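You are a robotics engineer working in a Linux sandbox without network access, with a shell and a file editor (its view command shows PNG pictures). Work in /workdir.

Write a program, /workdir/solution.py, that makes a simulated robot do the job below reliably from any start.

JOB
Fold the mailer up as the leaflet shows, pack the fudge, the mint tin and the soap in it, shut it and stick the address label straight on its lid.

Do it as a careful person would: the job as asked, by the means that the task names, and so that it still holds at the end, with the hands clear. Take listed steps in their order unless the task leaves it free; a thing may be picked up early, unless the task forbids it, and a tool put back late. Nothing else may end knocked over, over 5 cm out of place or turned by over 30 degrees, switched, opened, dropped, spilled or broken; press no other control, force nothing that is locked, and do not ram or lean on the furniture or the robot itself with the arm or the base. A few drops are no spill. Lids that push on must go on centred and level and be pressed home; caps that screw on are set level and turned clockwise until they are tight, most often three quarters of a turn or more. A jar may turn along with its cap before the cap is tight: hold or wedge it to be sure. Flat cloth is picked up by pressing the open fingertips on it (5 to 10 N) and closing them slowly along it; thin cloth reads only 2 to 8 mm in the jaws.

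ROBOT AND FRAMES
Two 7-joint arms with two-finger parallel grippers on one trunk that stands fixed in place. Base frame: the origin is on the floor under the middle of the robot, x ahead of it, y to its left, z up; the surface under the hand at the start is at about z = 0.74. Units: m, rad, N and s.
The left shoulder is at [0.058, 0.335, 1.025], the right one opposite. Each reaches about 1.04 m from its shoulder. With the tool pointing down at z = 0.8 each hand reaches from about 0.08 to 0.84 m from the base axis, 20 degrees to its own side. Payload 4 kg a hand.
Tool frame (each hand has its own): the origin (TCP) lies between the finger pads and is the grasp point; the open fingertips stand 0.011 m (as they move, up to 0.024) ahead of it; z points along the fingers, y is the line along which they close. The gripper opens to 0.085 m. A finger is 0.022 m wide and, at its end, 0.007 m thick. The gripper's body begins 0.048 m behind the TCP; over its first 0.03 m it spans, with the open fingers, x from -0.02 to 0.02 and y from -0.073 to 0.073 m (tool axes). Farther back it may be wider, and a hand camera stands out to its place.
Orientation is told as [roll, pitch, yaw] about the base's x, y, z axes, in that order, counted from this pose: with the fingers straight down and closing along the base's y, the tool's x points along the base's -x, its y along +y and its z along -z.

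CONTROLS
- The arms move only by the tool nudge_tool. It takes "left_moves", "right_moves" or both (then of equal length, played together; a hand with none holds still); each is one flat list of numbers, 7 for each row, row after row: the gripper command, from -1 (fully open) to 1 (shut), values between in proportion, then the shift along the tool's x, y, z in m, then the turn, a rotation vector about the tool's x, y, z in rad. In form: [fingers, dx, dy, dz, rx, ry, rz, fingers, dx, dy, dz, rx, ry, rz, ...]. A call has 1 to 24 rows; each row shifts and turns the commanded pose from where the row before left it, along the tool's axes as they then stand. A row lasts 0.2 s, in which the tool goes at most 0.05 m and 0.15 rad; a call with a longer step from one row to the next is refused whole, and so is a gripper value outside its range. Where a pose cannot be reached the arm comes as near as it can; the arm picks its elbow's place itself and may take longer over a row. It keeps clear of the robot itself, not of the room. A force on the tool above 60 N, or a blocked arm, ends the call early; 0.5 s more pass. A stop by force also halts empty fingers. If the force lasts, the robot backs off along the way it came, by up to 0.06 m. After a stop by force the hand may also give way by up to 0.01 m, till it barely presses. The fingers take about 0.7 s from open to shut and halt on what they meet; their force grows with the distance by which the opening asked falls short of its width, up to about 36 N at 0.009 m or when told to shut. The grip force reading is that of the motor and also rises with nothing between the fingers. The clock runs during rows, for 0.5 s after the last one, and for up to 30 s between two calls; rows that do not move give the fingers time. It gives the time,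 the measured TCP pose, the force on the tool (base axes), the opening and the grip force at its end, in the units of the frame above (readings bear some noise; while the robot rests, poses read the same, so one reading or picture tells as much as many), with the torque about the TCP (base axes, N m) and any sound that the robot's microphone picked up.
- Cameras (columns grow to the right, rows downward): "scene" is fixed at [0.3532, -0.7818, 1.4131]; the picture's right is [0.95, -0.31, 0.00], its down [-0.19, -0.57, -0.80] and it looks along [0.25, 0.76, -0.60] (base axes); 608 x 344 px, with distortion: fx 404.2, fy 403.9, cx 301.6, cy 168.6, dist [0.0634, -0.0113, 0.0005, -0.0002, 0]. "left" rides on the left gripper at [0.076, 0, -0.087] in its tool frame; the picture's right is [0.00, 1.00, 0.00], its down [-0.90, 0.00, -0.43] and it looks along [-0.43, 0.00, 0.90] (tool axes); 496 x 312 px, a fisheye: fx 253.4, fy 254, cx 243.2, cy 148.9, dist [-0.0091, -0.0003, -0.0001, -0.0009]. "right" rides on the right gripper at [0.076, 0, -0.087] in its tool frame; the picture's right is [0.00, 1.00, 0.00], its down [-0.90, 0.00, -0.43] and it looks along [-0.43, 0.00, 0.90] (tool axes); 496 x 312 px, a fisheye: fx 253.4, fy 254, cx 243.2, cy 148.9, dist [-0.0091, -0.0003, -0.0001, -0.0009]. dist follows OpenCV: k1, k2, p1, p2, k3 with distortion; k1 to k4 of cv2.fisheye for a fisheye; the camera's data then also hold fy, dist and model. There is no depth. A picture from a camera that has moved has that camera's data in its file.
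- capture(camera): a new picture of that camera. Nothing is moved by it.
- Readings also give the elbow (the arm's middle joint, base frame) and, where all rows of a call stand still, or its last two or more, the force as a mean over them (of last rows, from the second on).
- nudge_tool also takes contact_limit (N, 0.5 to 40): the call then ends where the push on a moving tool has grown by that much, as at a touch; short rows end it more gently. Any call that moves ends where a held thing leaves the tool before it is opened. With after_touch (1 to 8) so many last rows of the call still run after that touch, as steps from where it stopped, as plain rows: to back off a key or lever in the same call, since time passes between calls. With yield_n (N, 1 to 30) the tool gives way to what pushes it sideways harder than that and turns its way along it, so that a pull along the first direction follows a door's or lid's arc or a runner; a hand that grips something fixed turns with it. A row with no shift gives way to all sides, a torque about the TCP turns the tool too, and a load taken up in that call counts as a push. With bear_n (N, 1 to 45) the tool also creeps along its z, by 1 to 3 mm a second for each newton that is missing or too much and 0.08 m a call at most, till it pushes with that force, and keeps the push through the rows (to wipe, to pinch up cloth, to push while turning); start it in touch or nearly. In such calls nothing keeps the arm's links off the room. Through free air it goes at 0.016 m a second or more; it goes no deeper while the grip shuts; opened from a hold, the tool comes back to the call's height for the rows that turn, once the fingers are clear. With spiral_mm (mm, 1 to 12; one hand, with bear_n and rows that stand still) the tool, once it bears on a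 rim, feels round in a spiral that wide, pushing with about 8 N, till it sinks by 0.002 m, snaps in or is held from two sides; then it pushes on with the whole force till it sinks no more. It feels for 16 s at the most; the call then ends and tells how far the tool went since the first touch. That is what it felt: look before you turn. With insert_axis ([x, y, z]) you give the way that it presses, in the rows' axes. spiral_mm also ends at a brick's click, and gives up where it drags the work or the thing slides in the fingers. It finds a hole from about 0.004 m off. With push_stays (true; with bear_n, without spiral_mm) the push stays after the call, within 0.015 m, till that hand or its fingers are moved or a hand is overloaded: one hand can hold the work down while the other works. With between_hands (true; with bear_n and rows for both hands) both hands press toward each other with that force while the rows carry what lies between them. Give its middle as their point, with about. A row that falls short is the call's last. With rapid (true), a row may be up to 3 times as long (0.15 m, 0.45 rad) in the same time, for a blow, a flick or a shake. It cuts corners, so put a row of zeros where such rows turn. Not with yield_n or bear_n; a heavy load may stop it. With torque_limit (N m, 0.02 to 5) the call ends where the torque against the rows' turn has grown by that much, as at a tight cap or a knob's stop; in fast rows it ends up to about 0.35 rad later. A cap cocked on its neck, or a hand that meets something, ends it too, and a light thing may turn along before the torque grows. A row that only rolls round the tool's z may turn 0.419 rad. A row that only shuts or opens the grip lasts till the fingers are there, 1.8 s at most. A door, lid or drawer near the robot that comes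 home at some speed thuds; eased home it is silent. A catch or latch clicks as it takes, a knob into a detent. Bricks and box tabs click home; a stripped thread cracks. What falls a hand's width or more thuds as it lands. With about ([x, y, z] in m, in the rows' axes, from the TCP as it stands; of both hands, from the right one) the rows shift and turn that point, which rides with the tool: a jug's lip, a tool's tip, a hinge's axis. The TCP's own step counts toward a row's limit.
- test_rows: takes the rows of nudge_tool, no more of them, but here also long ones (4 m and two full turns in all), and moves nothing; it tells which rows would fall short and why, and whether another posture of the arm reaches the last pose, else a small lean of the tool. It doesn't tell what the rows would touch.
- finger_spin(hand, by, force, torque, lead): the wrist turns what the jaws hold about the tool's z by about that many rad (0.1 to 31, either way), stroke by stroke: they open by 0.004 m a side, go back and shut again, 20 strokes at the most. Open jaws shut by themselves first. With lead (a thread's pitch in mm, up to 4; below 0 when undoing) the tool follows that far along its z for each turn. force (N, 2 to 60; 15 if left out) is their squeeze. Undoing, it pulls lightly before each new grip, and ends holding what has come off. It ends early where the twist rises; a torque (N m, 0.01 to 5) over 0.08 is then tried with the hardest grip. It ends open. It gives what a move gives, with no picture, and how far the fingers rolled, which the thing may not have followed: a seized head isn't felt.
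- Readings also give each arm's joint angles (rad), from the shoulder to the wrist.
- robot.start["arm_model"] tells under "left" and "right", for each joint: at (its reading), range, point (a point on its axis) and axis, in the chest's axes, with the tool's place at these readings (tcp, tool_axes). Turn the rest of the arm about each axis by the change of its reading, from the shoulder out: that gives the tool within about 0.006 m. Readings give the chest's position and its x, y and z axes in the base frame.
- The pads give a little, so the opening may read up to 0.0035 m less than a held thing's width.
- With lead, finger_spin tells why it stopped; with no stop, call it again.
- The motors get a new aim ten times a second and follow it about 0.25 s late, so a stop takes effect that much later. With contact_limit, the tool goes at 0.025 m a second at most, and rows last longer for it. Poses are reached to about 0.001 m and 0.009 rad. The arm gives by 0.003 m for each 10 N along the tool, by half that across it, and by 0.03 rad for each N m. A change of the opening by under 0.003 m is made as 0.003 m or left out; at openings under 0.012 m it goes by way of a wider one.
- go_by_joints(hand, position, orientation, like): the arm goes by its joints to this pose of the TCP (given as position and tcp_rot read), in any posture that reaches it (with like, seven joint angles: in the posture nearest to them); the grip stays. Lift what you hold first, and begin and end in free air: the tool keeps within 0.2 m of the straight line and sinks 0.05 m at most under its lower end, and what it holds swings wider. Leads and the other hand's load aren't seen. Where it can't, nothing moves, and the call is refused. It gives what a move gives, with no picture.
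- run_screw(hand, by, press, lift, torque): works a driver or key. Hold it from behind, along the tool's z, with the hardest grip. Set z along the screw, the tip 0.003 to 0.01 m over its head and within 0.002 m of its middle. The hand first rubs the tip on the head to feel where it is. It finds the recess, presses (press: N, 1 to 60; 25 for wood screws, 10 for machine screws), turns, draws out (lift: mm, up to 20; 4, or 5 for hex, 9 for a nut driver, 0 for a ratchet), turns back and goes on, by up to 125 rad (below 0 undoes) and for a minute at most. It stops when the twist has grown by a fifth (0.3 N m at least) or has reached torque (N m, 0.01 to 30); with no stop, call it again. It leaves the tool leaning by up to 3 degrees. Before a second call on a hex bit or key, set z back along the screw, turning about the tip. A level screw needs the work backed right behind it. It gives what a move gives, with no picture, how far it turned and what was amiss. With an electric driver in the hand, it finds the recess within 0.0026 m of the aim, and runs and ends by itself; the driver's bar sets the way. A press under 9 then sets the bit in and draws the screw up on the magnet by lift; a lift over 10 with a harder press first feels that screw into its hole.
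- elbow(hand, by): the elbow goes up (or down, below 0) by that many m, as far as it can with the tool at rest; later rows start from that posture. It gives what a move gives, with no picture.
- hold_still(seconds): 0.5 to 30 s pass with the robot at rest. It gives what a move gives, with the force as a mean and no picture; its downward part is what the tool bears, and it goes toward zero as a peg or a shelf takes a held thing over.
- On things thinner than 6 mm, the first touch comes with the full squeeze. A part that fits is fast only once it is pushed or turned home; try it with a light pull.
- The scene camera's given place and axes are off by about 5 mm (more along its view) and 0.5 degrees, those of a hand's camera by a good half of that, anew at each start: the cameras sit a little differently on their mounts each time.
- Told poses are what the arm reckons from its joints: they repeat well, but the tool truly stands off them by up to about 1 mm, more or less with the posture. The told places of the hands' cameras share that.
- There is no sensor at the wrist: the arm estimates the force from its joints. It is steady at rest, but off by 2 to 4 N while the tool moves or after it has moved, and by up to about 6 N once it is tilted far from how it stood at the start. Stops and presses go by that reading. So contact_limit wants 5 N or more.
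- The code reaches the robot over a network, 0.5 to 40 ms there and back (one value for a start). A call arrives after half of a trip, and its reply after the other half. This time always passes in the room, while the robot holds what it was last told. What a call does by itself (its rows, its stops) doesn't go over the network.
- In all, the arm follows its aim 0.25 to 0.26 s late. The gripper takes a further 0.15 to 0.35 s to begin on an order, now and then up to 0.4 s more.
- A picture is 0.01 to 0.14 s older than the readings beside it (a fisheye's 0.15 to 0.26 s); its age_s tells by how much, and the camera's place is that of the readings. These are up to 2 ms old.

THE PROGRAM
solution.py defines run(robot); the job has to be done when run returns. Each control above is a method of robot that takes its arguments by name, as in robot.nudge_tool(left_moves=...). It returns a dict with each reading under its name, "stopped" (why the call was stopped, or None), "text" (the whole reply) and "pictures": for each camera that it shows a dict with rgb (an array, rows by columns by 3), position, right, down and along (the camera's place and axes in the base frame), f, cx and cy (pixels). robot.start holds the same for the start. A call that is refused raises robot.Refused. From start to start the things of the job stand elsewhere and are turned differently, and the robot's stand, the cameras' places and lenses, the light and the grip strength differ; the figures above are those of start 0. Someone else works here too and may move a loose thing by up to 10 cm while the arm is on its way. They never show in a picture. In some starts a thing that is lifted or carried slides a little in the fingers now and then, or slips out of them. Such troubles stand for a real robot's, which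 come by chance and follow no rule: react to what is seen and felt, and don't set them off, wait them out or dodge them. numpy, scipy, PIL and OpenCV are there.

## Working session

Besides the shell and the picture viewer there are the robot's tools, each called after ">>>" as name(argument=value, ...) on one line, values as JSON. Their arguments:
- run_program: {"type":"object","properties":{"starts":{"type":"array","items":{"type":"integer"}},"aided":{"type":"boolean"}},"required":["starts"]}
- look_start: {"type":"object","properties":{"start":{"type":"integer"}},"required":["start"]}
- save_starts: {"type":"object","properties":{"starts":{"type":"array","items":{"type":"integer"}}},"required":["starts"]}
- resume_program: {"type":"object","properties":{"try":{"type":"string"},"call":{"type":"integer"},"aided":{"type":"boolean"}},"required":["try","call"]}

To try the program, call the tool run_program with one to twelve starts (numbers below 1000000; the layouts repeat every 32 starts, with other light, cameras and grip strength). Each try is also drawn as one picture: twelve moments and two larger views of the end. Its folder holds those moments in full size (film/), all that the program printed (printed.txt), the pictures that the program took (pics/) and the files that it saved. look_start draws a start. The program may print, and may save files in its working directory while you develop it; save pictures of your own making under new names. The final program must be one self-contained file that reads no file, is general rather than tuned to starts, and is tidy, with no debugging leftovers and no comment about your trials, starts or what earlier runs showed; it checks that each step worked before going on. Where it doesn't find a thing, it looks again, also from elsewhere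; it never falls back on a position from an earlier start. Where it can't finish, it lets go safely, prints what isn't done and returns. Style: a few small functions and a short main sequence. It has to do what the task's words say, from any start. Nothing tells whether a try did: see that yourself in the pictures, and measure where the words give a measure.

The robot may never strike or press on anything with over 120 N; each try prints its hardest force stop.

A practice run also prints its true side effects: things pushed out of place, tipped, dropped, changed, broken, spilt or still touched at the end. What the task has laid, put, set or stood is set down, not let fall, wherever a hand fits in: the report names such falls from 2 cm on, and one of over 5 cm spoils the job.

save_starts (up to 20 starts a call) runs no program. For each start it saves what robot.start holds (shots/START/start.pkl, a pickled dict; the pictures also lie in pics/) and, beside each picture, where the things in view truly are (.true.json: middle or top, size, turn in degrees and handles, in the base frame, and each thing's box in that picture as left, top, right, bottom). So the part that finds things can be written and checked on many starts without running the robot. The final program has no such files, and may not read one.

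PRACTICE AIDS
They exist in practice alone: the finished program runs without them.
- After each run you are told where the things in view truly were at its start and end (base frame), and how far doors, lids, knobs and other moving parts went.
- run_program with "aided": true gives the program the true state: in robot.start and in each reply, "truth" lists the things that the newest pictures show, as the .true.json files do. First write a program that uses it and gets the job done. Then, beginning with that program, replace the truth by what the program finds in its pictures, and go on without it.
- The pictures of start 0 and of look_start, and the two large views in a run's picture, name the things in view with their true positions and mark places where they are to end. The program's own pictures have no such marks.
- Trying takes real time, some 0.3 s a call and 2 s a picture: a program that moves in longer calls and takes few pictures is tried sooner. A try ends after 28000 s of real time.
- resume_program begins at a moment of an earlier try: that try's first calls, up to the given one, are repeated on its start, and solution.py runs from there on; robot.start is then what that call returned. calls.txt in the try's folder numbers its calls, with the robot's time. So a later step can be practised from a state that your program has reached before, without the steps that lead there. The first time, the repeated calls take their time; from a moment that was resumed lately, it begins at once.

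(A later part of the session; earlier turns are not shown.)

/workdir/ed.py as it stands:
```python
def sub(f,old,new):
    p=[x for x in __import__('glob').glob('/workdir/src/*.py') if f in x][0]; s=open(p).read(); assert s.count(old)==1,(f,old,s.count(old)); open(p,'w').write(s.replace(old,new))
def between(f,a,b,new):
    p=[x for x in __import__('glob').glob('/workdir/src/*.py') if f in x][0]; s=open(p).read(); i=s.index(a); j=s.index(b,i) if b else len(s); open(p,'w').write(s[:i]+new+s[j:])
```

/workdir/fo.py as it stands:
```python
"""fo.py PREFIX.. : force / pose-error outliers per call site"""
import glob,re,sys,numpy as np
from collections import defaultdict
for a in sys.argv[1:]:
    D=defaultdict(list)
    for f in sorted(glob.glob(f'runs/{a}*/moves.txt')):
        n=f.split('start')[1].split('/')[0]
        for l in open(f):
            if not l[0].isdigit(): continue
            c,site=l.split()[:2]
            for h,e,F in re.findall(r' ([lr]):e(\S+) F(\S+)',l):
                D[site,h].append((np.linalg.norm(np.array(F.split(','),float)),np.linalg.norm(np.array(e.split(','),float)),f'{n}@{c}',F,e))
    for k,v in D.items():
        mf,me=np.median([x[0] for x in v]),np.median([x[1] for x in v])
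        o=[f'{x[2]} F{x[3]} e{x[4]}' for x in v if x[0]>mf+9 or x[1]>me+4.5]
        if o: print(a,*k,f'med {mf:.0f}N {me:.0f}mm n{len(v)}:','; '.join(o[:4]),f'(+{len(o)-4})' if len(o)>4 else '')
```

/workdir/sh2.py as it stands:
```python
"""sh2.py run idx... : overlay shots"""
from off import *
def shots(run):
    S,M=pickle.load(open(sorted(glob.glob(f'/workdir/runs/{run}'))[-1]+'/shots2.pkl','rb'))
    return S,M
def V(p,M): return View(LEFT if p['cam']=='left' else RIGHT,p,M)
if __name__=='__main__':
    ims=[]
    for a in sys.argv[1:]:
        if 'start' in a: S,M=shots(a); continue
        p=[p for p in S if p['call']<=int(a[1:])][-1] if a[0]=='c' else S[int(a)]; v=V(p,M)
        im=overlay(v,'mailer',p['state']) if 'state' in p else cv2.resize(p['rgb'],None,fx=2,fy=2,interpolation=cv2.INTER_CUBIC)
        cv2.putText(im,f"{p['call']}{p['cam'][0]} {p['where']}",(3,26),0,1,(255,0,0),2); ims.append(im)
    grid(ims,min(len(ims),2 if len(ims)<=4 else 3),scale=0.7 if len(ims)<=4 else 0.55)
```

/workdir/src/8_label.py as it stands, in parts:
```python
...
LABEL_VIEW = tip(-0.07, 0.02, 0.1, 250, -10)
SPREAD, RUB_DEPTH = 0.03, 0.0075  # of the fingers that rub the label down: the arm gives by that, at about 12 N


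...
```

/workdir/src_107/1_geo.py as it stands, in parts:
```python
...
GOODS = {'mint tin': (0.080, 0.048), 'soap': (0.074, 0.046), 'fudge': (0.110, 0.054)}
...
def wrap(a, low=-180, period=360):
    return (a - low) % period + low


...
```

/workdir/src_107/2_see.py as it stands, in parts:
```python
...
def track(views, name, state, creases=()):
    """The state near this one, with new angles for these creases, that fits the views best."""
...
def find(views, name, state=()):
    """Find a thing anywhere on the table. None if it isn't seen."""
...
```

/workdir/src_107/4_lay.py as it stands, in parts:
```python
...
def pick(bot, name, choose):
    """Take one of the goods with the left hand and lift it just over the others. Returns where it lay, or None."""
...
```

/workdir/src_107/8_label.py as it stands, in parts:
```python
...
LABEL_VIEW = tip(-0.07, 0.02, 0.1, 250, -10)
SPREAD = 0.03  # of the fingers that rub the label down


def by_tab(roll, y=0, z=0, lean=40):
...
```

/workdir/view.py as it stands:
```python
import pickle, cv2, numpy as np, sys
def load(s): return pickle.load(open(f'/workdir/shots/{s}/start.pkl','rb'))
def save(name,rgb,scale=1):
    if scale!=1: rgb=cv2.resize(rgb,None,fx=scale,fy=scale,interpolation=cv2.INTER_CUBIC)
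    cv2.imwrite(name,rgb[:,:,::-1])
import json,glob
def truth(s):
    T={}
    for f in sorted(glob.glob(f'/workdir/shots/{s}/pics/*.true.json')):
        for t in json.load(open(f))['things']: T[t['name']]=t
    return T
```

>>> resume_program(try="084_start313", call=516, aided=true)

```text
start 313: the program ran to its end; ended at 1061 s after 68 calls; force stops 0; side effects: none; picture: runs/109_start313/film.png
truly, at the start (base frame, m): mailer middle [0.53, 0.167, 0.741], turned -140.0 degrees; fudge middle [0.514, 0.49, 0.748], turned -5.0 degrees; mailer inside top [0.532, 0.164, 0.743], turned -140.0 degrees; mint tin middle [0.672, 0.433, 0.748], turned -62.0 degrees; soap middle [0.423, 0.365, 0.748], turned -6.0 degrees; address label middle [0.577, -0.295, 0.816], turned -80.0 degrees; mailer right inner wall middle [0.37, 0.033, 0.741], turned to 0.0 degrees (shut 90.0, open 0.0); mailer right wall top middle [0.399, 0.057, 0.741], turned to -0.0 degrees (shut 90.0, open 0.0); mailer right outer wall middle [0.428, 0.081, 0.741], turned to -0.0 degrees (shut 90.0, open 0.0); mailer right back ear middle [0.496, 0.018, 0.741], turned to 0.0 degrees (shut 90.0, open 0.0); mailer right front ear middle [0.377, 0.159, 0.741], turned to -0.0 degrees (shut 90.0, open 0.0); mailer right lid wing middle [0.563, -0.048, 0.741], turned to 0.0 degrees (shut 90.0, open 0.0); mailer back wall middle [0.59, 0.095, 0.741], turned to -0.0 degrees (shut 90.0, open 0.0); mailer left front ear middle [0.563, 0.315, 0.741], turned to -0.0 degrees (shut 90.0, open 0.0); mailer front wall middle [0.469, 0.238, 0.741], turned to 0.0 degrees (shut 90.0, open 0.0); mailer lid middle [0.649, 0.025, 0.741], turned to -0.0 degrees (shut 90.0, open 0.0)
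truly, at the end (base frame, m): address label middle [0.533, 0.005, 0.81], turned -91.0 degrees
truly, parts that move: mailer right inner wall turns from 90 (shut) to 0 (open) degrees: 0 at the start, 0 to 89 on the way, 89 at the end; mailer right wall top turns from 90 (shut) to 0 (open) degrees: -0 at the start, -0 to 90.7 on the way, 90.5 at the end; mailer right outer wall turns from 90 (shut) to 0 (open) degrees: -0 at the start, -0 to 90.4 on the way, 89.6 at the end; mailer right back ear turns from 90 (shut) to 0 (open) degrees: 0 at the start, 0 to 0 on the way, 0 at the end; mailer right front ear turns from 90 (shut) to 0 (open) degrees: -0 at the start, -0 to -0 on the way, -0 at the end; mailer right lid wing turns from 90 (shut) to 0 (open) degrees: 0 at the start, 0 to 91.9 on the way, 91.9 at the end; mailer back wall turns from 90 (shut) to 0 (open) degrees: -0 at the start, -0 to 91.1 on the way, 90.7 at the end; mailer left front ear turns from 90 (shut) to 0 (open) degrees: -0 at the start, -0 to -0 on the way, -0 at the end
```

```bash
cd /workdir && ./ll 230 | tail -16
```

```text
   label off {x:0.622 y:-0.3443 z:-2.776e-17 yaw:-66.56 agreement:0.06522} [ 577.1 -295.1  815.8] 13.07 [[0.589, -0.294, 0.895], -80.0, 68]
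  look 537 t945 (534,24,-91.5) q1.00
   label off {x:0.5327 y:0.004454 z:-0.0043 yaw:-92.58 agreement:0.8913} [535.8   4.3 811.5] -1.107 [[0.532, 0.004, 0.81], -91.0, 2]
   rubbed l [ 1.3 -2.1 -0.8] w30 F[-1.5, -1.9, 7.2] r [78.5 -5.  -1. ] w62 F[-4.0, -2.5, 23.7] [([0.532, 0.004, 0.81], -91.0, 2, [0.808, 0.812])] [([0.535, 0.024, 0.808], 91.5)]
   rubbed l [ 0.6 -2.  -1. ] w30 F[-3.0, -1.9, 10.4] r [78.4 -5.  -1. ] w62 F[-4.0, -2.4, 23.6] [([0.532, 0.004, 0.81], -91.0, 2, [0.808, 0.812])] [([0.535, 0.024, 0.808], 91.5)]
   label off {x:0.5337 y:0.004443 z:-0.0043 yaw:-93.22 agreement:0.9891} [535.8   4.3 811.5] -1.746 [[0.532, 0.004, 0.81], -91.0, 2]
== stick_label() call 564 t1024
== lab call 564 t1024
20 [('address label', [0.563, 0.005, 0.827], 17, [0.812, 0.842]), ('mailer lid', [0.565, 0.025, 0.825], None, None)]
35 [('address label', [0.587, 0.004, 0.833], 32, [0.805, 0.86]), ('mailer lid', [0.588, 0.024, 0.83], None, None)]
50 [('address label', [0.612, 0.003, 0.832], 48, [0.795, 0.869]), ('mailer lid', [0.612, 0.023, 0.829], None, None)]
65 [('address label', [0.634, 0.003, 0.825], 63, [0.78, 0.869]), ('mailer lid', [0.634, 0.023, 0.822], None, None)]
let go l [-219.2   -2.    67.9] w50 F[1.6, -0.3, 1.1] r [178.9  -2.5  68.4] w50 F[1.5, -0.3, 0.5] [([0.533, 0.005, 0.81], -91.0, 2, [0.808, 0.812])] [([0.536, 0.025, 0.808], 91.3)]
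== tip_test call 578 t1050
== end call 584 t1061
real 256.3
```

```bash
cd /workdir && grep -E "rub_label|hold" runs/109_start313/moves.txt | sed -e 's/ J[-0-9.,]*//g' | cut -c1-160; for s in 403 410 411 400; do echo $s; grep -E "rub_label" runs/108_start$s/moves.txt | sed -e 's/ J[-0-9.,]*//g' | cut -c1-130; done
```

```text
544 hold:721<stick_label:1215 t965 l:e0,-0,0 F0,-2,2 w30 g0
545 hold:722<stick_label:1215 t967 l:e1,-1,11 F-5,0,19 w27 g4
552 rub_label:1196<stick_label:1221 t990 l:e10,-1,3 F2,-1,1 w30 g0
   >> 552 rub_label:1196 stopped in row 5 (left hand): the held thing left the tool; the commanded pose is now the measured one
553 rub_label:1196<stick_label:1221 t994 l:e-2,-1,2 F-2,-2,7 w30 g0 r:e2,1,12 F-4,-2,24 w62 g7
554 rub_label:1199<stick_label:1221 t995 l:e-0,1,0 F-1,-1,2 w30 g0
555 rub_label:1196<stick_label:1221 t1001 l:e2,-0,2 F4,-0,4 w30 g0
556 rub_label:1196<stick_label:1221 t1006 l:e1,-2,2 F4,-4,6 w30 g0
557 rub_label:1196<stick_label:1221 t1011 l:e1,-2,2 F4,-3,6 w30 g0
558 rub_label:1196<stick_label:1221 t1015 l:e-2,-1,2 F-3,-2,10 w30 g0
559 rub_label:1199<stick_label:1221 t1017 l:e-1,-0,-1 F2,-1,-0 w30 g0
403
553 rub_label:1196<stick_label:1221 t997 l:e-3,-2,5 F-7,-0,8 w30 g1
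554 rub_label:1199<stick_label:1221 t998 l:e-1,-0,-0 F-2,-0,1 w30 g0
555 rub_label:1196<stick_label:1221 t1004 l:e1,2,5 F-3,4,7 w30 g2
556 rub_label:1196<stick_label:1221 t1009 l:e2,-2,5 F1,-2,6 w30 g0
557 rub_label:1196<stick_label:1221 t1014 l:e1,-3,5 F-0,-3,6 w30 g1
558 rub_label:1196<stick_label:1221 t1018 l:e-3,-2,5 F-7,-1,7 w30 g0
559 rub_label:1199<stick_label:1221 t1020 l:e-1,-0,0 F-3,-0,0 w30 g0
410
567 rub_label:1196<stick_label:1221 t988 l:e10,-0,5 F0,-0,1 w30 g1
   >> 567 rub_label:1196 stopped in row 5 (left hand): the held thing left the tool; the commanded pose is now the measured one
568 rub_label:1196<stick_label:1221 t992 l:e-3,-2,5 F-6,0,10 w30 g1 r:e1,2,10 F-4,-2,21 w64 g6
569 rub_label:1199<stick_label:1221 t994 l:e1,1,-1 F0,0,-1 w30 g0 | (0.536, 0.022, -91.0, 0)
570 rub_label:1196<stick_label:1221 t999 l:e3,3,5 F1,5,8 w31 g2
571 rub_label:1196<stick_label:1221 t1004 l:e3,-2,5 F4,-2,6 w30 g1
572 rub_label:1196<stick_label:1221 t1010 l:e2,-3,5 F3,-4,6 w30 g1
573 rub_label:1196<stick_label:1221 t1013 l:e-2,-2,5 F-6,-0,9 w30 g1
574 rub_label:1199<stick_label:1221 t1015 l:e0,1,-1 F0,-0,-1 w30 g0
411
531 rub_label:1196<stick_label:1221 t952 l:e-2,-2,5 F-2,2,5 w30 g1
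532 rub_label:1199<stick_label:1221 t954 l:e-0,-0,0 F1,2,0 w30 g0
533 rub_label:1196<stick_label:1221 t959 l:e1,2,5 F3,4,5 w30 g1
534 rub_label:1196<stick_label:1221 t964 l:e1,-3,5 F3,-2,5 w30 g1
535 rub_label:1196<stick_label:1221 t970 l:e1,-3,4 F4,-2,4 w30 g1
536 rub_label:1196<stick_label:1221 t973 l:e-2,-2,4 F-4,2,5 w30 g0
537 rub_label:1199<stick_label:1221 t975 l:e-1,-0,1 F2,2,-2 w30 g0
400
561 rub_label:1196<stick_label:1221 t973 l:e11,-1,6 F1,-1,0 w30 g0
   >> 561 rub_label:1196 stopped in row 6 (left hand): the held thing left the tool; the commanded pose is now the measured one
562 rub_label:1196<stick_label:1221 t977 l:e-4,-2,5 F-8,-1,11 w30 g1 r:e2,1,10 F-3,-1,23 w64 g7
563 rub_label:1199<stick_label:1221 t978 l:e-1,0,-1 F-0,-3,0 w30 g0
564 rub_label:1196<stick_label:1221 t984 l:e2,4,5 F0,5,9 w32 g2
565 rub_label:1196<stick_label:1221 t989 l:e3,-2,5 F4,-3,7 w31 g1
566 rub_label:1196<stick_label:1221 t994 l:e2,-4,5 F3,-7,8 w31 g1
567 rub_label:1196<stick_label:1221 t998 l:e-4,-2,5 F-7,-1,11 w30 g1
568 rub_label:1199<stick_label:1221 t1000 l:e-1,1,-1 F-1,-1,1 w30 g0
```

```bash
cd /workdir; python3 - <<'E'
from ed import *
sub('8_','''SPREAD, RUB_DEPTH = 0.03, 0.0075  # of the fingers that rub the label down: the arm gives by that, at about 12 N
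''','''SPREAD = 0.03  # of the fingers that rub the label down
RUB_DEPTH = 0.0075  # by which the arm gives while it rubs, at about 10 N
''')
E
cat src/2_see* src/6_pack*
```

```text
# ---------------------------------------------------------------- seeing

ZOOM = 2
# Ranges of hue and saturation and the least brightness, in a picture balanced so that the table is grey.
COLOURS = {'table': [((0, 360), (0, 0.13), 0.3), ((180, 240), (0, 0.45), 0.25)],
           'mailer': [((36, 55), (0.62, 1), 0.5), ((12, 40), (0.86, 1), 0.15), ((39.5, 62), (0.47, 1), 1.3)],
           'mint tin': [((70, 155), (0.2, 1), 0.2), ((50, 70), (0.18, 0.42), 1.2)],
           'soap': [((248, 350), (0.19, 1), 0.25)],
           'fudge': [((-10, 15), (0.45, 1), 0.25)],
           'label': [((0, 60), (0.1, 0.45), 1.45)]}


def distance_to(mask):
    return cv2.distanceTransform(np.uint8(~mask), cv2.DIST_L2, 5)


def blobs(mask):
    """The mask's connected patches, largest first."""
    _, labels, stats, _ = cv2.connectedComponentsWithStats(np.uint8(mask), connectivity=4)
    return [labels == i + 1 for i in np.argsort(-stats[1:, cv2.CC_STAT_AREA])[:12]]


def largest(mask):
    return (blobs(mask) or [mask > 0])[0]


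class View:
    """A hand camera's picture. mounts holds how far each camera sits off its told place."""

    def __init__(self, hand, picture, mounts):
        self.hand, self.picture, self.mounts = hand, picture, mounts
        self.told = frame(np.array([picture[k] for k in ('right', 'down', 'along')]).T, picture['position'])
        rgb = cv2.resize(cv2.GaussianBlur(np.float32(picture['rgb']), (0, 0), 0.6), None, fx=ZOOM, fy=ZOOM)
        r, g, b = cv2.split(rgb)
        blue = (b > np.maximum(1.08 * r, g)) & (b > 40) & (b < 2.5 * r)
        table = np.median(rgb[blue], 0) if blue.any() else 150
        self.hue, self.sat, self.light = cv2.split(cv2.cvtColor(rgb / table, cv2.COLOR_RGB2HSV))

    def mask(self, name):
        return np.any([(wrap(self.hue, hue[0]) <= hue[1]) & (sat[0] <= self.sat) & (self.sat <= sat[1])
                       & (self.light > light) for hue, sat, light in COLOURS[name]], 0)

    def sides(self, name):
        """+1 where the picture shows the thing, -1 where it shows what lies behind it, 0 where it can't tell."""
        thing, behind = self.mask(name), True
        if name != 'label':
            tint, reach = self.sat * self.light, np.ones((9, 9))
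            peak = cv2.dilate(tint * thing, reach)
            thing, behind = thing | (peak > 0) & (tint > peak / 2), cv2.dilate(np.uint8(self.mask('table')), reach)
        return np.where(cv2.morphologyEx(np.uint8(thing), cv2.MORPH_CLOSE, np.ones((5, 5))), 1, -np.int8(behind))

    def pixels(self, points, trial=()):
        mounts = {**self.mounts, **dict(trial)}
        off = np.array([mounts.get((kind, self.hand, i), 0.0) for kind in ('offset', 'tilt') for i in range(3)])
        camera = self.told @ frame(cv2.Rodrigues(np.radians(off[3:]))[0], off[:3])
        x, y, z = ((points - point(camera)) @ camera[:3, :3]).T
        p, r = self.picture, np.hypot(x, y) + 1e-9
        angle = np.minimum(np.arctan2(r, z), 1.4)
        scale = angle * np.polyval([*p['dist'][::-1], 1], angle ** 2) / r
        return (np.stack([p['f'] * x * scale + p['cx'], p['fy'] * y * scale + p['cy']], 1) + 0.5) * ZOOM - 0.5

    def sample(self, image, points, trial=(), order=0):
        return map_coordinates(image, self.pixels(points, trial).T[::-1], order=order)

    def draw(self, points, ends, trial=()):
        image = np.zeros(self.hue.shape, np.uint8)
        for plate in np.split(np.int32(np.round(self.pixels(points, trial) * 16)), ends):
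            cv2.fillConvexPoly(image, cv2.convexHull(plate), 1, shift=4)
        return image


def coverage(views, name):
    """A function that tells how well the thing, in a given state, covers its colour and nothing else."""
    sides = [np.float32(view.sides(name)) for view in views]

    def score(state):
        shape = rims(name, state)
        return sum(cv2.sumElems(cv2.copyTo(side, view.draw(*shape)))[0] for view, side in zip(views, sides))
    return score


def fit(views, name, state, spread):
    """Lay the thing's outline on its outline in the views. spread tells how unsure each free value is.

    The new state's agreement is the share of the visible outline that matches."""
    keys, scale = list(spread), np.array(list(spread.values()))
    start, x = np.array([state.get(key, 0) for key in keys]), np.zeros(len(keys) + len(views))
    sides = [view.sides(name) for view in views]
    near = [(distance_to(side > 0), distance_to(side < 0)) for side in sides]
    fields = [cv2.GaussianBlur(a - b, (0, 0), 1) / ZOOM for a, b in near]
    visible = [distance_to((side == 0) & (a + b > 6 * ZOOM)) > abs(a - b) for side, (a, b) in zip(sides, near)]

    def trial(x):
        return {**state, **dict(zip(keys, start + x[:len(keys)] * scale))}

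    def misses(x, chosen):
        points = rims(name, trial(x))[0]
        return np.concatenate([view.sample(field, points[on], trial(x), 1) + 0.3 * swell
                               for view, field, on, swell in zip(views, fields, chosen, x[len(keys):])])

    for slack in (8, 5, 3, 2, 1.5, 1, 0.7, 0.7, 0.7):
        points, ends = rims(name, trial(x))
        inner = [cv2.erode(cv2.dilate(view.draw(points, ends, trial(x)), np.ones((7, 7))), np.ones((9, 9)))
                 for view in views]
        chosen = [view.sample(seen & (core == 0), points, trial(x)) for view, seen, core in zip(views, visible, inner)]
        miss = misses(x, chosen)
        if len(miss) < 20:
            return {**state, 'agreement': 0}
        slope = np.array([(misses(x + 0.02 * unit, chosen) - miss) / 0.02 for unit in np.eye(len(x))])
        weighted = slope * 0.2 / (1 + (miss / slack) ** 2) ** 2
        x -= np.linalg.solve(weighted @ slope.T + np.eye(len(x)), weighted @ miss + x)
    return {**trial(x), 'agreement': np.mean(abs(miss) < 3)}


GRID = np.mgrid[0.2:1.2:0.004, -0.8:0.9:0.004].transpose(1, 2, 0)
PLACE = {'x': 0.02, 'y': 0.02, 'yaw': 5}


def from_above(views, name, z=0):
    """Which cells of GRID, at this height over the table, show the thing's colour in any of the views."""
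    cells = np.c_[GRID.reshape(-1, 2), np.full(GRID.size // 2, TABLE + z)]
    return np.any([view.sample(view.mask(name), cells) for view in views], 0).reshape(GRID.shape[:2])


def table_top(views):
    """The cells of GRID where the table is seen."""
    blue = from_above(views, 'table')
    return blue & largest(cv2.medianBlur(np.uint8(blue | from_above(views, 'mailer')), 9))


def track(views, name, state, creases=()):
    """The state near this one, with new angles for these creases, that fits the views best."""
    score, expected, steps = coverage(views, name), state, np.linspace(-1, 1, 15)
    moves = {'x': 0.03 * steps, 'y': 0.03 * steps, 'yaw': np.r_[10 * steps, 84 * steps if name in GOODS else []]}
    for key in [*moves, *creases] * 2:
        now, doubt = (state[key], 0) if key in moves else (expected.get(key, 0), 8)
        values = now + moves[key] if key in moves else [now, *range(0, 126, 5)]
        state = max(({**state, key: v} for v in values), key=lambda s: score(s) - doubt * abs(s[key] - now))
    return fit(views, name, state, {**PLACE, **dict.fromkeys(creases, 8)})


def best(states, least=0.82):
    """The state that agrees best with its views, or None if none agrees well enough."""
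    log('   best', [round(float(s['agreement']), 2) for s in states if s]) if not any(s and s['agreement'] > 0.9 for s in states) else 0  # DEV
    return max((s for s in states if s and s['agreement'] > least), key=lambda s: s['agreement'], default=None)


def find(views, name, state=()):
    """Find a thing anywhere on the table. None if it isn't seen."""
    table, found = GRID[table_top(views)], []
    z, most = {'mailer': (0, 1e5), 'label': (FEEDER_HEIGHT, 700)}.get(name, (GOODS_HEIGHT, 800))
    for blob in blobs(cv2.medianBlur(np.uint8(from_above(views, name, z)), 5))[:1 if name == 'mailer' else None]:
        middle = GRID[blob].mean(0)
        if 60 < blob.sum() < most and np.all((table < middle).any(0) & (table > middle).any(0)):
            places = {yaw: point(on_table(*middle, yaw), 0, -0.05 * (name == 'mailer')) for yaw in range(-180, 180, 6)}
            guess = max((dict(state, x=p[0], y=p[1], yaw=yaw) for yaw, p in places.items()), key=coverage(views, name))
            found.append(track(views, name, guess))
    return best(found)



# ---------------------------------------------------------------- packing

SLOTS = {'mint tin': shift(0, 0.007, CARD), 'soap': shift(0, 0.007, CARD + GOODS_HEIGHT),
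         'fudge': shift(0, 0.004, CARD + 2 * GOODS_HEIGHT + 0.0047) @ turn('x', 10) @ turn('z', 90)}


def check_held(bot, name):
    """See that the left hand still holds the good."""
    top = bot.aim[LEFT] @ inv(GRIPS[name]) @ shift(z=GOODS_HEIGHT)
    view, = bot.views(LEFT)
    seen = view.sample(view.mask(name), np.array([point(top, 0.3 * y, y) for y in np.linspace(-0.03, 0.03, 30)]))
    log('   in hand', name, seen.mean(), point(top) * 1000, [(t['centre'], t['tilt']) for n, t in TR.items() if name in n])  # DEV
    if seen.mean() < 0.2 and bot.read(LEFT, 'grip_force') < 1:
        bot.taken = {}
        raise Slipped(f'the {name} is not in the hand')


def pack(bot, name):
    """Lay one of the goods on the stack in the mailer: the hand has no room to put them side by side."""
    make_room(bot, list(SLOTS)[list(SLOTS).index(name):], name)
    beside = bot.box @ shift(-0.27, -0.03, 0.019) @ turn('z', 90 * (name == 'fudge')) @ GRIPS[name]
    with contextlib.suppress(Slipped):
        if not pick(bot, name, grip):
            return False
        bot.go(LEFT, beside, up(beside, 0.075), step=0.025)
        bot.look(hands=[RIGHT])
        check_held(bot, name)
        goal = SLOTS[name] @ GRIPS[name]
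        over = [bot.box @ shift(0, -0.2 * z, z) @ goal for z in (0.1 - point(SLOTS[name])[2], 0.015)]
        bot.go(LEFT, *over, step=0.02)
        set_down(bot, bot.box @ goal, GOODS[name][1] + 0.007)
    bot.go(LEFT, back(bot.aim[LEFT], 0.12))
    seen = GRID[from_above(bot.views(LEFT), name, point(SLOTS[name])[2] + GOODS_HEIGHT)]
    bot.go(LEFT, up(beside, 0.13))
    inside = abs((seen - point(bot.box)[:2]) @ bot.box[:2, :2]) < [0.09, 0.06]
    log('   inside', inside.all(1).sum(), len(seen))  # DEV
    return inside.all(1).sum() > 60


def pack_goods(bot):
    for name in SLOTS:
        until(pack, bot, name, tries=8)
```

```bash
cd /workdir && for d in runs/108_*; do echo $d rake=$(grep -c "rake:" $d/moves.txt) aside=$(grep -c "^[0-9]* put_aside" $d/moves.txt) slips=$(grep "left the tool" $d/log.txt | grep -E -c "pack|pick|put_aside|label:11[0-7]") $(grep -h "^TILT creases" $d/log.txt | cut -c13-); done; grep -E "goods|inside|in hand" runs/108_start404/log.txt | cut -c1-260; python3 mg.py 108 | tail -30; python3 fo.py 108 | tail -20
```

```text
runs/108_start400 rake=0 aside=4 slips=0 F=89 Lfe=90 Lo=90 Lt=90 Rfe=90 Li=90 Ro=90 B=91 Lbe=90 Lw=89 T=88 Lid=92 Rw=93 Rbe=90 Rt=91 Ri=89
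runs/108_start401 rake=0 aside=6 slips=0 Rt=90 Ri=89 Ro=90 Rfe=90 Rbe=90 F=89 B=91 Rw=92 Lid=92 Lt=86 Li=94 Lfe=90 Lo=90 Lbe=90 Lw=89 T=88
runs/108_start402 rake=0 aside=6 slips=0 Rw=94 T=88 Rbe=90 Lid=92 B=91 Ro=90 Rt=90 Ri=89 Lw=89 Lbe=90 Rfe=90 F=89 Lfe=90 Lo=90 Lt=86 Li=94
runs/108_start403 rake=0 aside=6 slips=0 Rfe=90 F=89 Ro=90 Rt=91 Lfe=90 Ri=88 Rbe=90 Lo=90 B=91 Lt=90 Li=90 Lbe=90 Lw=89 Lid=92 T=88 Rw=93
runs/108_start404 rake=0 aside=4 slips=0 Ri=89 Rt=91 Ro=90 Rbe=90 Rfe=90 Rw=92 B=91 F=89 Lid=92 Lfe=90 Lo=90 Lt=90 Li=90 Lbe=90 Lw=89 T=88
runs/108_start405 rake=0 aside=6 slips=0 Rfe=90 Ro=90 Rt=91 F=89 Ri=89 Rbe=90 B=91 Lfe=90 Lo=90 Lbe=90 Lw=89 Li=90 Lt=90 Lid=92 T=88 Rw=92
runs/108_start406 rake=4 aside=4 slips=0 Rfe=90 Ro=90 F=89 Rt=91 Ri=89 Rbe=90 B=91 Lfe=90 Lo=90 Rw=92 Lt=90 Li=90 Lbe=90 Lw=89 T=88 Lid=92
runs/108_start407 rake=0 aside=6 slips=2 Lbe=90 Lt=90 Lo=90 Li=90 Lw=89 B=91 Lfe=90 Lid=92 F=89 Rw=93 Rbe=90 T=88 Rt=90 Ri=90 Ro=90 Rfe=90
runs/108_start408 rake=0 aside=5 slips=1 Rw=92 T=88 Rbe=90 Lid=92 B=91 Rt=90 Ro=90 Ri=89 Lw=89 Rfe=90 F=89 Lbe=90 Lfe=90 Lo=90 Lt=90 Li=90
runs/108_start409 rake=0 aside=6 slips=0 Ri=88 Rt=91 Ro=90 Rbe=90 Rfe=90 Rw=92 B=91 F=89 Lid=92 T=88 Lfe=90 Lo=90 Lt=85 Li=94 Lbe=90 Lw=89
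runs/108_start410 rake=0 aside=6 slips=0 Lt=90 Lo=90 Li=90 Lbe=90 Lfe=90 B=91 F=89 Lw=89 Lid=92 Ro=90 T=88 Rw=93 Rfe=90 Rbe=90 Rt=91 Ri=89
runs/108_start411 rake=0 aside=4 slips=0 Rfe=90 Ro=90 Rt=90 Ri=89 F=89 Rbe=90 B=91 Lfe=90 Lo=90 Rw=93 Li=90 Lt=90 Lbe=90 Lw=89 Lid=92 T=88
   goods {mint tin:{x:0.6309 y:0.2805 yaw:-118.1 agreement:1} soap:{x:0.5353 y:0.3753 yaw:-92.58 agreement:1} fudge:{x:0.804 y:0.3178 yaw:-144.5 agreement:1}}
   goods {mint tin:{x:0.6307 y:0.2804 yaw:-118.1 agreement:1} soap:{x:0.6076 y:0.4354 yaw:-93.44 agreement:1} fudge:{x:0.8032 y:0.3179 yaw:-144.5 agreement:1}}
   goods {mint tin:{x:0.4971 y:0.5068 yaw:-117.8 agreement:1} soap:{x:0.6076 y:0.4353 yaw:-93.85 agreement:1} fudge:{x:0.8036 y:0.3179 yaw:-143.9 agreement:1}}
   goods {mint tin:{x:0.4974 y:0.5068 yaw:-117.9 agreement:1} soap:{x:0.6078 y:0.4354 yaw:-93.55 agreement:1} fudge:{x:0.8039 y:0.3179 yaw:-144.4 agreement:1}}
   in hand mint tin 0.9 [500.4 291.1 850. ] [([0.5, 0.291, 0.842], 0)]
   inside 219 1586
   goods {soap:{x:0.6073 y:0.4356 yaw:-92.27 agreement:1} fudge:{x:0.803 y:0.318 yaw:-144.2 agreement:1}}
   in hand soap 0.9 [500.1 291.3 850. ] [([0.502, 0.291, 0.842], 0)]
   inside 139 201
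   goods {fudge:{x:0.8036 y:0.3178 yaw:-144 agreement:1}}
   in hand fudge 0.8667 [500.6 291.5 850. ] [([0.501, 0.293, 0.842], 0)]
   inside 291 291
== pack_goods call 440 t717
lift_outer(-1,) B          83 (108:401) 83 .. 84 .. 84 84 (108:411)
lift_outer(-1,) Lo         16 (108:403) 16 .. 19 .. 20 20 (108:410)
lift_outer(-1,) Li         82 (108:400) 83 .. 89 .. 91 95 (108:403)
roll_in(-1,) B             85 (108:401) 85 .. 86 .. 86 87 (108:407)
roll_in(-1,) Lo            86 (108:400) 86 .. 88 .. 89 90 (108:410)
bend_inner(1,) F           90 (108:400) 90 .. 91 .. 103 106 (108:410)
bend_inner(1,) B           88 (108:409) 89 .. 90 .. 91 91 (108:410)
bend_inner(1,) Ri          95 (108:400) 95 .. 96 .. 96 97 (108:406)
lift_outer(1,) F           90 (108:400) 90 .. 91 .. 104 106 (108:410)
lift_outer(1,) B           88 (108:409) 89 .. 90 .. 91 91 (108:410)
lift_outer(1,) Ro          18 (108:401) 18 .. 19 .. 20 21 (108:411)
lift_outer(1,) Ri          82 (108:409) 83 .. 84 .. 86 88 (108:406)
roll_in(1,) B              89 (108:401) 89 .. 90 .. 91 91 (108:410)
roll_in(1,) Ro             88 (108:401) 88 .. 89 .. 89 90 (108:405)
inhand                     0.6667 (108:405) 0.7667 .. 0.9 .. 1.0 1.0 (108:409)
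inside                     0.0 (108:407) 137.0 .. 216.0 .. 295.0 296.0 (108:403)
fold_flap() Lid            -1 (108:405) 0 .. 1 .. 2 2 (108:409)
fold_flap() T              59 (108:402) 60 .. 61 .. 61 62 (108:405)
fold_wing(-1,) Lid         -5 (108:405) -4 .. -2 .. -1 -1 (108:409)
fold_wing(-1,) Lw          89 (108:400) 89 .. 90 .. 90 90 (108:409)
fold_wing(1,) Lid          -3 (108:400) -3 .. -2 .. -1 -1 (108:409)
fold_wing(1,) Rw           89 (108:400) 89 .. 89 .. 90 90 (108:409)
shut_lid() Lid             89 (108:400) 89 .. 91 .. 91 91 (108:411)
labq                       0.9474 (108:410) 0.9667 .. 0.9779 .. 0.9808 0.9847 (108:409)
laboff0                    0.6848 (108:402) 0.7935 .. 0.8804 .. 0.9239 0.9348 (108:408)
laboff1                    0.0 (108:400) 0.0 .. 0.1196 .. 0.1848 0.1957 (108:404)
laboff2                    0.5978 (108:409) 0.6413 .. 0.8587 .. 0.8804 0.8804 (108:406)
laboff3                    0.9565 (108:408) 0.9891 .. 0.9891 .. 1.0 1.0 (108:411)
fudge F                    1.4 (108:400) 1.4 .. 1.9 .. 2.3 2.4 (108:402)
fudge short                0.7 (108:408) 0.7 .. 0.85 .. 1.0 1.0 (108:411)
108 squeeze:595<pick:613 l med 1N 1mm n87: 408@35 F1,-1,17 e3,-0,9 
108 fold_ears:818<<genexpr>:919 r med 2N 1mm n34: 400@204 F-1,3,-1 e-0,-0,-28; 402@218 F0,-1,1 e-0,0,-29; 403@194 F1,2,2 e-0,-0,-29; 404@189 F0,1,-2 e-0,-0,-29 (+6)
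108 fold_ears:818<<genexpr>:919 l med 1N 1mm n34: 400@221 F1,-3,0 e-1,1,-29; 401@226 F-1,2,-1 e1,-0,-28; 402@235 F0,-1,0 e-1,0,-29; 403@211 F-1,0,1 e-0,1,-28 (+8)
108 roll_in:907<<genexpr>:919 l med 35N 18mm n75: 400@290 F-6,-2,44 e1,-7,21; 400@291 F-8,-1,51 e1,-7,24; 401@295 F-8,1,43 e0,-6,20; 401@296 F-10,2,50 e0,-6,23 (+16)
108 roll_in:907<<genexpr>:919 r med 32N 22mm n98: 400@351 F-11,2,44 e-1,8,26; 400@352 F-13,1,50 e-1,8,29; 401@356 F-8,-2,40 e-0,8,26; 401@357 F-10,-3,45 e-0,8,29 (+24)
108 rim_held:1055<__exit__:148 r med 2N 2mm n47: 400@519 F-1,0,1 e26,100,-83; 400@569 F1,2,-0 e26,97,-75; 401@523 F1,0,0 e26,96,-74; 401@572 F1,-0,-0 e27,96,-75 (+19)
108 rub_label:1196<stick_label:1221 l med 8N 6mm n64: 400@561 F1,-1,0 e11,-1,6; 404@546 F-1,0,0 e13,-3,6; 405@569 F0,-1,0 e11,-1,6; 410@567 F0,-0,1 e10,-0,5 
108 tip_slow:1288<tip_test:1299 r med 3N 1mm n12: 408@601 F-6,-7,18 e1,-4,6; 411@546 F4,-1,1 e5,-5,23 
108 tip_slow:1289<tip_test:1299 r med 15N 9mm n11: 408@602 F-4,-19,13 e5,-12,3 
108 tip_slow:1291<tip_test:1299 l med 14N 10mm n46: 404@564 F-2,3,-1 e-10,11,-16 
108 tip_slow:1291<tip_test:1299 r med 14N 9mm n46: 404@564 F-1,-0,1 e-12,-9,-16 
108 tip_slow:1295<tip_test:1299 l med 2N 48mm n22: 400@584 F-2,1,-2 e-0,-54,-90; 401@587 F1,2,-0 e-1,-57,-94; 402@598 F1,1,0 e-3,-50,-82; 403@576 F-5,-2,-2 e0,-54,-90 (+7)
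108 tip_slow:1295<tip_test:1299 r med 3N 48mm n22: 400@584 F1,2,-0 e1,54,-89; 401@587 F2,1,1 e-1,59,-98; 402@598 F-0,-0,-1 e2,49,-81; 403@576 F0,3,0 e-1,55,-90 (+7)
108 withdraw:1245<run:1260 r med 3N 1mm n12: 411@552 F2,1,-0 e-2,-7,-1 
108 home:463<lay_out:704 l med 1N 258mm n6: 402@1 F0,0,-0 e-115,-20,245; 409@1 F2,1,1 e-65,-238,202 
```

```bash
cd /workdir && awk '$1>=26 && $1<=50 || /^   /' runs/108_start408/moves.txt | sed -e 's/ J[-0-9.,]*//g' | sed -n 1,40p | cut -c1-220; cat runs/085_start404/printed.txt; tail -22 runs/085_start404/calls.txt; grep "^==" runs/108_start404/log.txt | tail -16
```

```text
   calibrate 0.9912 [ 2.6  1.7  5.5 -3.1 -0.6  0.7 -0.2 -0.1 -0.1  0.1  0.4  0.2]
   plan [ 360.   736.   570.  -229.1  145.9]
   goods {mint tin:{x:0.4109 y:0.4615 yaw:-96.81 agreement:1} soap:{x:0.4698 y:0.3576 yaw:-46.46 agreement:1} fudge:{x:0.6442 y:0.4351 yaw:-19.76 agreement:1}}
27 pick:609<put_aside:650 t50 l:e-0,0,-0 F0,0,0 w66 g0
28 pick:611<put_aside:650 t51
30 pick:609<put_aside:650 t52 l:e1,1,-1 F1,-0,2 w66 g0
31 pick:611<put_aside:650 t53
   best [0.54]
33 pick:609<put_aside:650 t56 l:e0,-0,0 F0,0,1 w66 g0
34 pick:612<put_aside:650 t58 l:e0,2,4 F-2,1,9 w68 g3
35 squeeze:595<pick:613 t60 l:e3,-0,9 F1,-1,17 w46 g3
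   squeeze mint tin 2 3.3
36 pick:617<put_aside:650 t61 l:e0,0,0 F-0,-1,-1 w45 g0
   >> 36 pick:617 stopped in row 2 (left hand): the held thing left the tool; the commanded pose is now the measured one
37 put_aside:657<make_room:676 t62 l:e0,0,1 F0,1,-1 w45 g0
38 make_room:663<lay_out:706 t67 l:e0,0,1 F0,1,-1 w45 g0
39 make_room:664<lay_out:706 t68
   goods {mint tin:{x:0.4926 y:0.4853 yaw:-102 agreement:1} soap:{x:0.4702 y:0.3579 yaw:-46.79 agreement:1} fudge:{x:0.6447 y:0.4357 yaw:-19.43 agreement:1}}
41 locate:499<pick:604 t70 l:e0,1,0 F1,0,-0 w45 g0
42 locate:500<pick:604 t71
44 pick:609<put_aside:650 t74 l:e-0,-0,-0 F1,-1,-0 w67 g0
45 pick:611<put_aside:650 t75
47 pick:609<put_aside:650 t77 l:e0,-0,-0 F-1,-0,1 w67 g0
48 pick:611<put_aside:650 t78
50 pick:609<put_aside:650 t79 l:e0,-0,-0 F0,-0,1 w67 g0
   squeeze mint tin 2 18.6
   goods {mint tin:{x:0.525 y:0.543 yaw:-102.9 agreement:1} soap:{x:0.47 y:0.3579 yaw:-46 agreement:1} fudge:{x:0.6445 y:0.4355 yaw:-19.31 agreement:1}}
   best [0.84]
   squeeze soap 2 18.5
   goods {mint tin:{x:0.525 y:0.543 yaw:-102.9 agreement:1} soap:{x:0.6534 y:0.5568 yaw:-46.15 agreement:1} fudge:{x:0.6444 y:0.4358 yaw:-19.26 agreement:1}}
   felt 0.3332
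   felt 0.4332
   >> 230 fold_ears:818 stopped in row 3 (right hand): the held thing left the tool; the commanded pose is now the measured one
   >> 247 fold_ears:818 stopped in row 3 (left hand): the held thing left the tool; the commanded pose is now the measured one
   felt 0.3332
   >> 312 roll_in:907 heard: click, click
   felt 0.5332
   >> 372 roll_in:907 heard: click, click
   goods {mint tin:{x:0.5251 y:0.5427 yaw:-101.6 agreement:1} soap:{x:0.6536 y:0.5564 yaw:-47.12 agreement:1} fudge:{x:0.6446 y:0.4355 yaw:-19.69 agreement:1}}
   best [0.8]
Stopped: a pose is out of reach. Not done: pack goods, shut mailer, label mailer
424 705.4 s hold_still
425 705.4 s capture
426 711.4 s nudge_tool
427 712.9 s nudge_tool
428 713.9 s hold_still
429 713.9 s capture
430 715.5 s nudge_tool
431 716.5 s hold_still
432 716.6 s capture
433 722.0 s nudge_tool
434 723.3 s nudge_tool
435 724.4 s hold_still
436 724.4 s capture
437 725.3 s nudge_tool
438 726.4 s hold_still
439 726.4 s capture
440 727.3 s nudge_tool
441 728.3 s hold_still
442 728.4 s capture
443 730.8 s nudge_tool
444 731.7 s nudge_tool
445 733.4 s nudge_tool
== side call 351 t609
== fold_tray call 351 t609
== pack('mint tin',) call 380 t643
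== pack('soap',) call 409 t677
== pack('fudge',) call 440 t717
== pack_goods call 440 t717
== fold_flap() call 456 t756
== fold_wing(-1,) call 463 t779
== fold_wing(1,) call 482 t818
== wings call 488 t825
== shut_lid() call 510 t886
== shut_mailer call 510 t886
== stick_label() call 558 t996
== label_mailer call 558 t996
== tip_test call 578 t1028
== end call 580 t1032
```

```bash
cd /workdir && cat ev2.py off.py; cat peek.py pk.py; nproc
```

```text
"""ev2.py runs : goods and label on recorded pictures"""
from sh2 import *
import warnings; warnings.simplefilter('ignore')
def recal(S):
    M={}; vs=[V(p,M) for p in S[:8]]; st=find(vs[:2],'mailer'); r=fit(vs,'mailer',st,{**PLACE,**CAL}); return {k:r[k] for k in CAL}
def tr(p,n):
    for t in p['truth'] or []:
        if n in t['name'] and 'feeder' not in t['name']: return t
def err(r,t): return 'None' if r is None else f"{(r['x']-t['centre'][0])*1000:.1f},{(r['y']-t['centre'][1])*1000:.1f},{wrap(r['yaw']-t['yaw'],-90,180):.1f}q{r['agreement']*100:.0f}"
def one(run):
    S,M=shots(run); o=run
    if S[0]['call']<20: M=recal(S)
    for i,p in enumerate(S):
        w=p['where'].split(':')[0]; v=None
        if w=='make_room' and p['call']<40:
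            v=V(p,M); o+=f"\n {p['call']} room "+' '.join(n[0]+':'+err(find([v],n),tr(p,n)) for n in GOODS if tr(p,n))
        if w=='pick' and S[i-1]['where'].startswith('pick') or w=='in_hand':
            v=V(p,M); n=min((n for n in GOODS if tr(p,n)),key=lambda n:norm(np.subtract(tr(p,n)['centre'],np.array(p['position'])+0.13*np.array(p['along'])))); t=tr(p,n)
            st=dict(x=t['centre'][0]+.003,y=t['centre'][1]-.003,yaw=t['yaw']+3,z=t['centre'][2]-.748)
            o+=f" {w[0]}{n[0]}:"+err(track([v],n,st),t)
        t=tr(p,'label')
        if t and (i==1 and p['call']<20 or w=='locate' and p['cam']=='right'): o+=" L:"+err(find([V(p,M)],'label'),t)
        if t and w=='peel_label' and S[i-1]['where'].startswith('peel'): o+=" peel:"+err(track([V(p,M),V(S[i-1],M)],'label',dict(x=t['centre'][0]+.003,y=t['centre'][1]-.003,yaw=t['yaw']+3)),t)
        if t and w=='label_on_lid': o+=" lid:"+err(track([V(p,M)],'label',dict(x=t['centre'][0]+.003,y=t['centre'][1]-.003,yaw=t['yaw']+3,z=t['centre'][2]-TABLE-FEEDER_HEIGHT)),t)
    return o
if __name__=='__main__':
    import multiprocessing; cv2.setNumThreads(1)
    for o in multiprocessing.Pool(2).imap(one,sys.argv[1:]): print(o)
"""offline helpers"""
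import glob,pickle,time,sys,builtins
builtins.log=lambda *a:None
from view import load,truth,save
exec(''.join(open(f).read() for f in sorted(glob.glob('/workdir/src/[0-9]_*.py'))))
np.set_printoptions(precision=2,suppress=True,linewidth=200)
def overlay(v,name,st,col=(255,0,0),im=None):
    im=cv2.resize(v.picture['rgb'],None,fx=ZOOM,fy=ZOOM,interpolation=cv2.INTER_CUBIC) if im is None else im
    m=v.draw(*rims(name,st)); im[(m>0)&(cv2.erode(m,np.ones((3,3)))==0)]=col
    return im
def grid(ims,n,f='v/a.png',scale=1):
    ims=list(ims)
    while len(ims)%n: ims.append(ims[0]*0)
    im=np.vstack([np.hstack(ims[i:i+n]) for i in range(0,len(ims),n)])
    if scale!=1: im=cv2.resize(im,None,fx=scale,fy=scale,interpolation=cv2.INTER_AREA)
    save('/workdir/'+f,im)
CAL={(k,h,i):s for k,s in (('offset',0.003),('tilt',0.4)) for h in HANDS for i in range(3)}
import numpy as np
def run(robot):
    r = robot.start
    print('\n'.join(l for l in r['text'].split('\n') if not l.startswith(('right','chest'))))
    for c in ('scene','left','right'):
        r = robot.capture(camera=c)
        for t in r.get('truth', []):
            if 'address' in t['name'] and c=='left': print(c, t)
import cv2,glob,numpy as np,sys
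I=[]
for r in sys.argv[1:]:
    F=sorted(glob.glob(f'runs/{r}_start*/pics/*.png'))[-2:]
    a,b=[cv2.imread(f) for f in F]
    I.append(np.hstack([cv2.resize(a,None,fx=1.6,fy=1.6,interpolation=cv2.INTER_CUBIC),cv2.resize(b[20:176,150:398],(794,499),interpolation=cv2.INTER_CUBIC)]))
cv2.imwrite('v/a.png',np.vstack(I))
2
```

```bash
cd /workdir && cat sh2.py | head -20; cat > t24.py <<'E'
"""replay the looks of pick(): how far the state moves from look to look"""
from sh2 import *
import warnings; warnings.simplefilter('ignore')
def tr(p,n):
    for t in p['truth'] or []:
        if n in t['name'] and 'feeder' not in t['name']: return t
def one(run):
    S,M=shots(run); o=run
    for i,p in enumerate(S):
        if p['where'].startswith('locate') and i+1<len(S) and S[i+1]['where'].startswith('pick'):
            q=S[i+1]; c=np.array(q['position'])+0.22*np.array(q['along'])
            n=min((n for n in GOODS if tr(p,n)),key=lambda n:norm(np.subtract(tr(p,n)['centre'],c)))
            st=find([V(p,M)],n); o+=f' |{n[0]}'
            for q in S[i+1:i+3]:
                if not q['where'].startswith('pick') or not st: break
                s2=track([V(q,M)],n,st); t=tr(q,n)
                o+=f" {np.hypot(s2['x']-st['x'],s2['y']-st['y'])*1000:.0f}/{abs(wrap(s2['yaw']-st['yaw'],-90,180)):.0f}/q{s2['agreement']*100:.0f}"
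                if t and norm(np.subtract(t['centre'],tr(p,n)['centre']))>0.003: o+=f"(moved {norm(np.subtract(t['centre'],tr(p,n)['centre']))*1000:.0f}, err {np.hypot(s2['x']-t['centre'][0],s2['y']-t['centre'][1])*1000:.0f}/{abs(wrap(s2['yaw']-t['yaw'],-90,180)):.0f})"
                st=s2
    return o
if __name__=='__main__':
    import multiprocessing; cv2.setNumThreads(1)
    for o in multiprocessing.Pool(2).imap(one,sys.argv[1:]): print(o)
E
python3 t24.py $(cd runs; ls -d 108_* 084_* 079_*)
```

```text
"""sh2.py run idx... : overlay shots"""
from off import *
def shots(run):
    S,M=pickle.load(open(sorted(glob.glob(f'/workdir/runs/{run}'))[-1]+'/shots2.pkl','rb'))
    return S,M
def V(p,M): return View(LEFT if p['cam']=='left' else RIGHT,p,M)
if __name__=='__main__':
    ims=[]
    for a in sys.argv[1:]:
        if 'start' in a: S,M=shots(a); continue
        p=[p for p in S if p['call']<=int(a[1:])][-1] if a[0]=='c' else S[int(a)]; v=V(p,M)
        im=overlay(v,'mailer',p['state']) if 'state' in p else cv2.resize(p['rgb'],None,fx=2,fy=2,interpolation=cv2.INTER_CUBIC)
        cv2.putText(im,f"{p['call']}{p['cam'][0]} {p['where']}",(3,26),0,1,(255,0,0),2); ims.append(im)
    grid(ims,min(len(ims),2 if len(ims)<=4 else 3),scale=0.7 if len(ims)<=4 else 0.55)multiprocessing.pool.RemoteTraceback: 
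"""
Traceback (most recent call last):
  File "/workdir/t24.py", line 8, in one
    S,M=shots(run); o=run
        ~~~~~^^^^^
  File "/workdir/sh2.py", line 4, in shots
    S,M=pickle.load(open(sorted(glob.glob(f'/workdir/runs/{run}'))[-1]+'/shots2.pkl','rb'))
                    ~~~~^^^^^^^^^^^^^^^^^^^^^^^^^^^^^^^^^^^^^^^^^^^^^^^^^^^^^^^^^^^^^^^^^^
FileNotFoundError: [Errno 2] No such file or directory: '/workdir/runs/079_start126/shots2.pkl'
"""

The above exception was the direct cause of the following exception:

Traceback (most recent call last):
  File "/workdir/t24.py", line 23, in <module>
    for o in multiprocessing.Pool(2).imap(one,sys.argv[1:]): print(o)
             ~~~~~~~~~~~~~~~~~~~~~~~~~~~~^^^^^^^^^^^^^^^^^^
FileNotFoundError: [Errno 2] No such file or directory: '/workdir/runs/079_start126/shots2.pkl'
```

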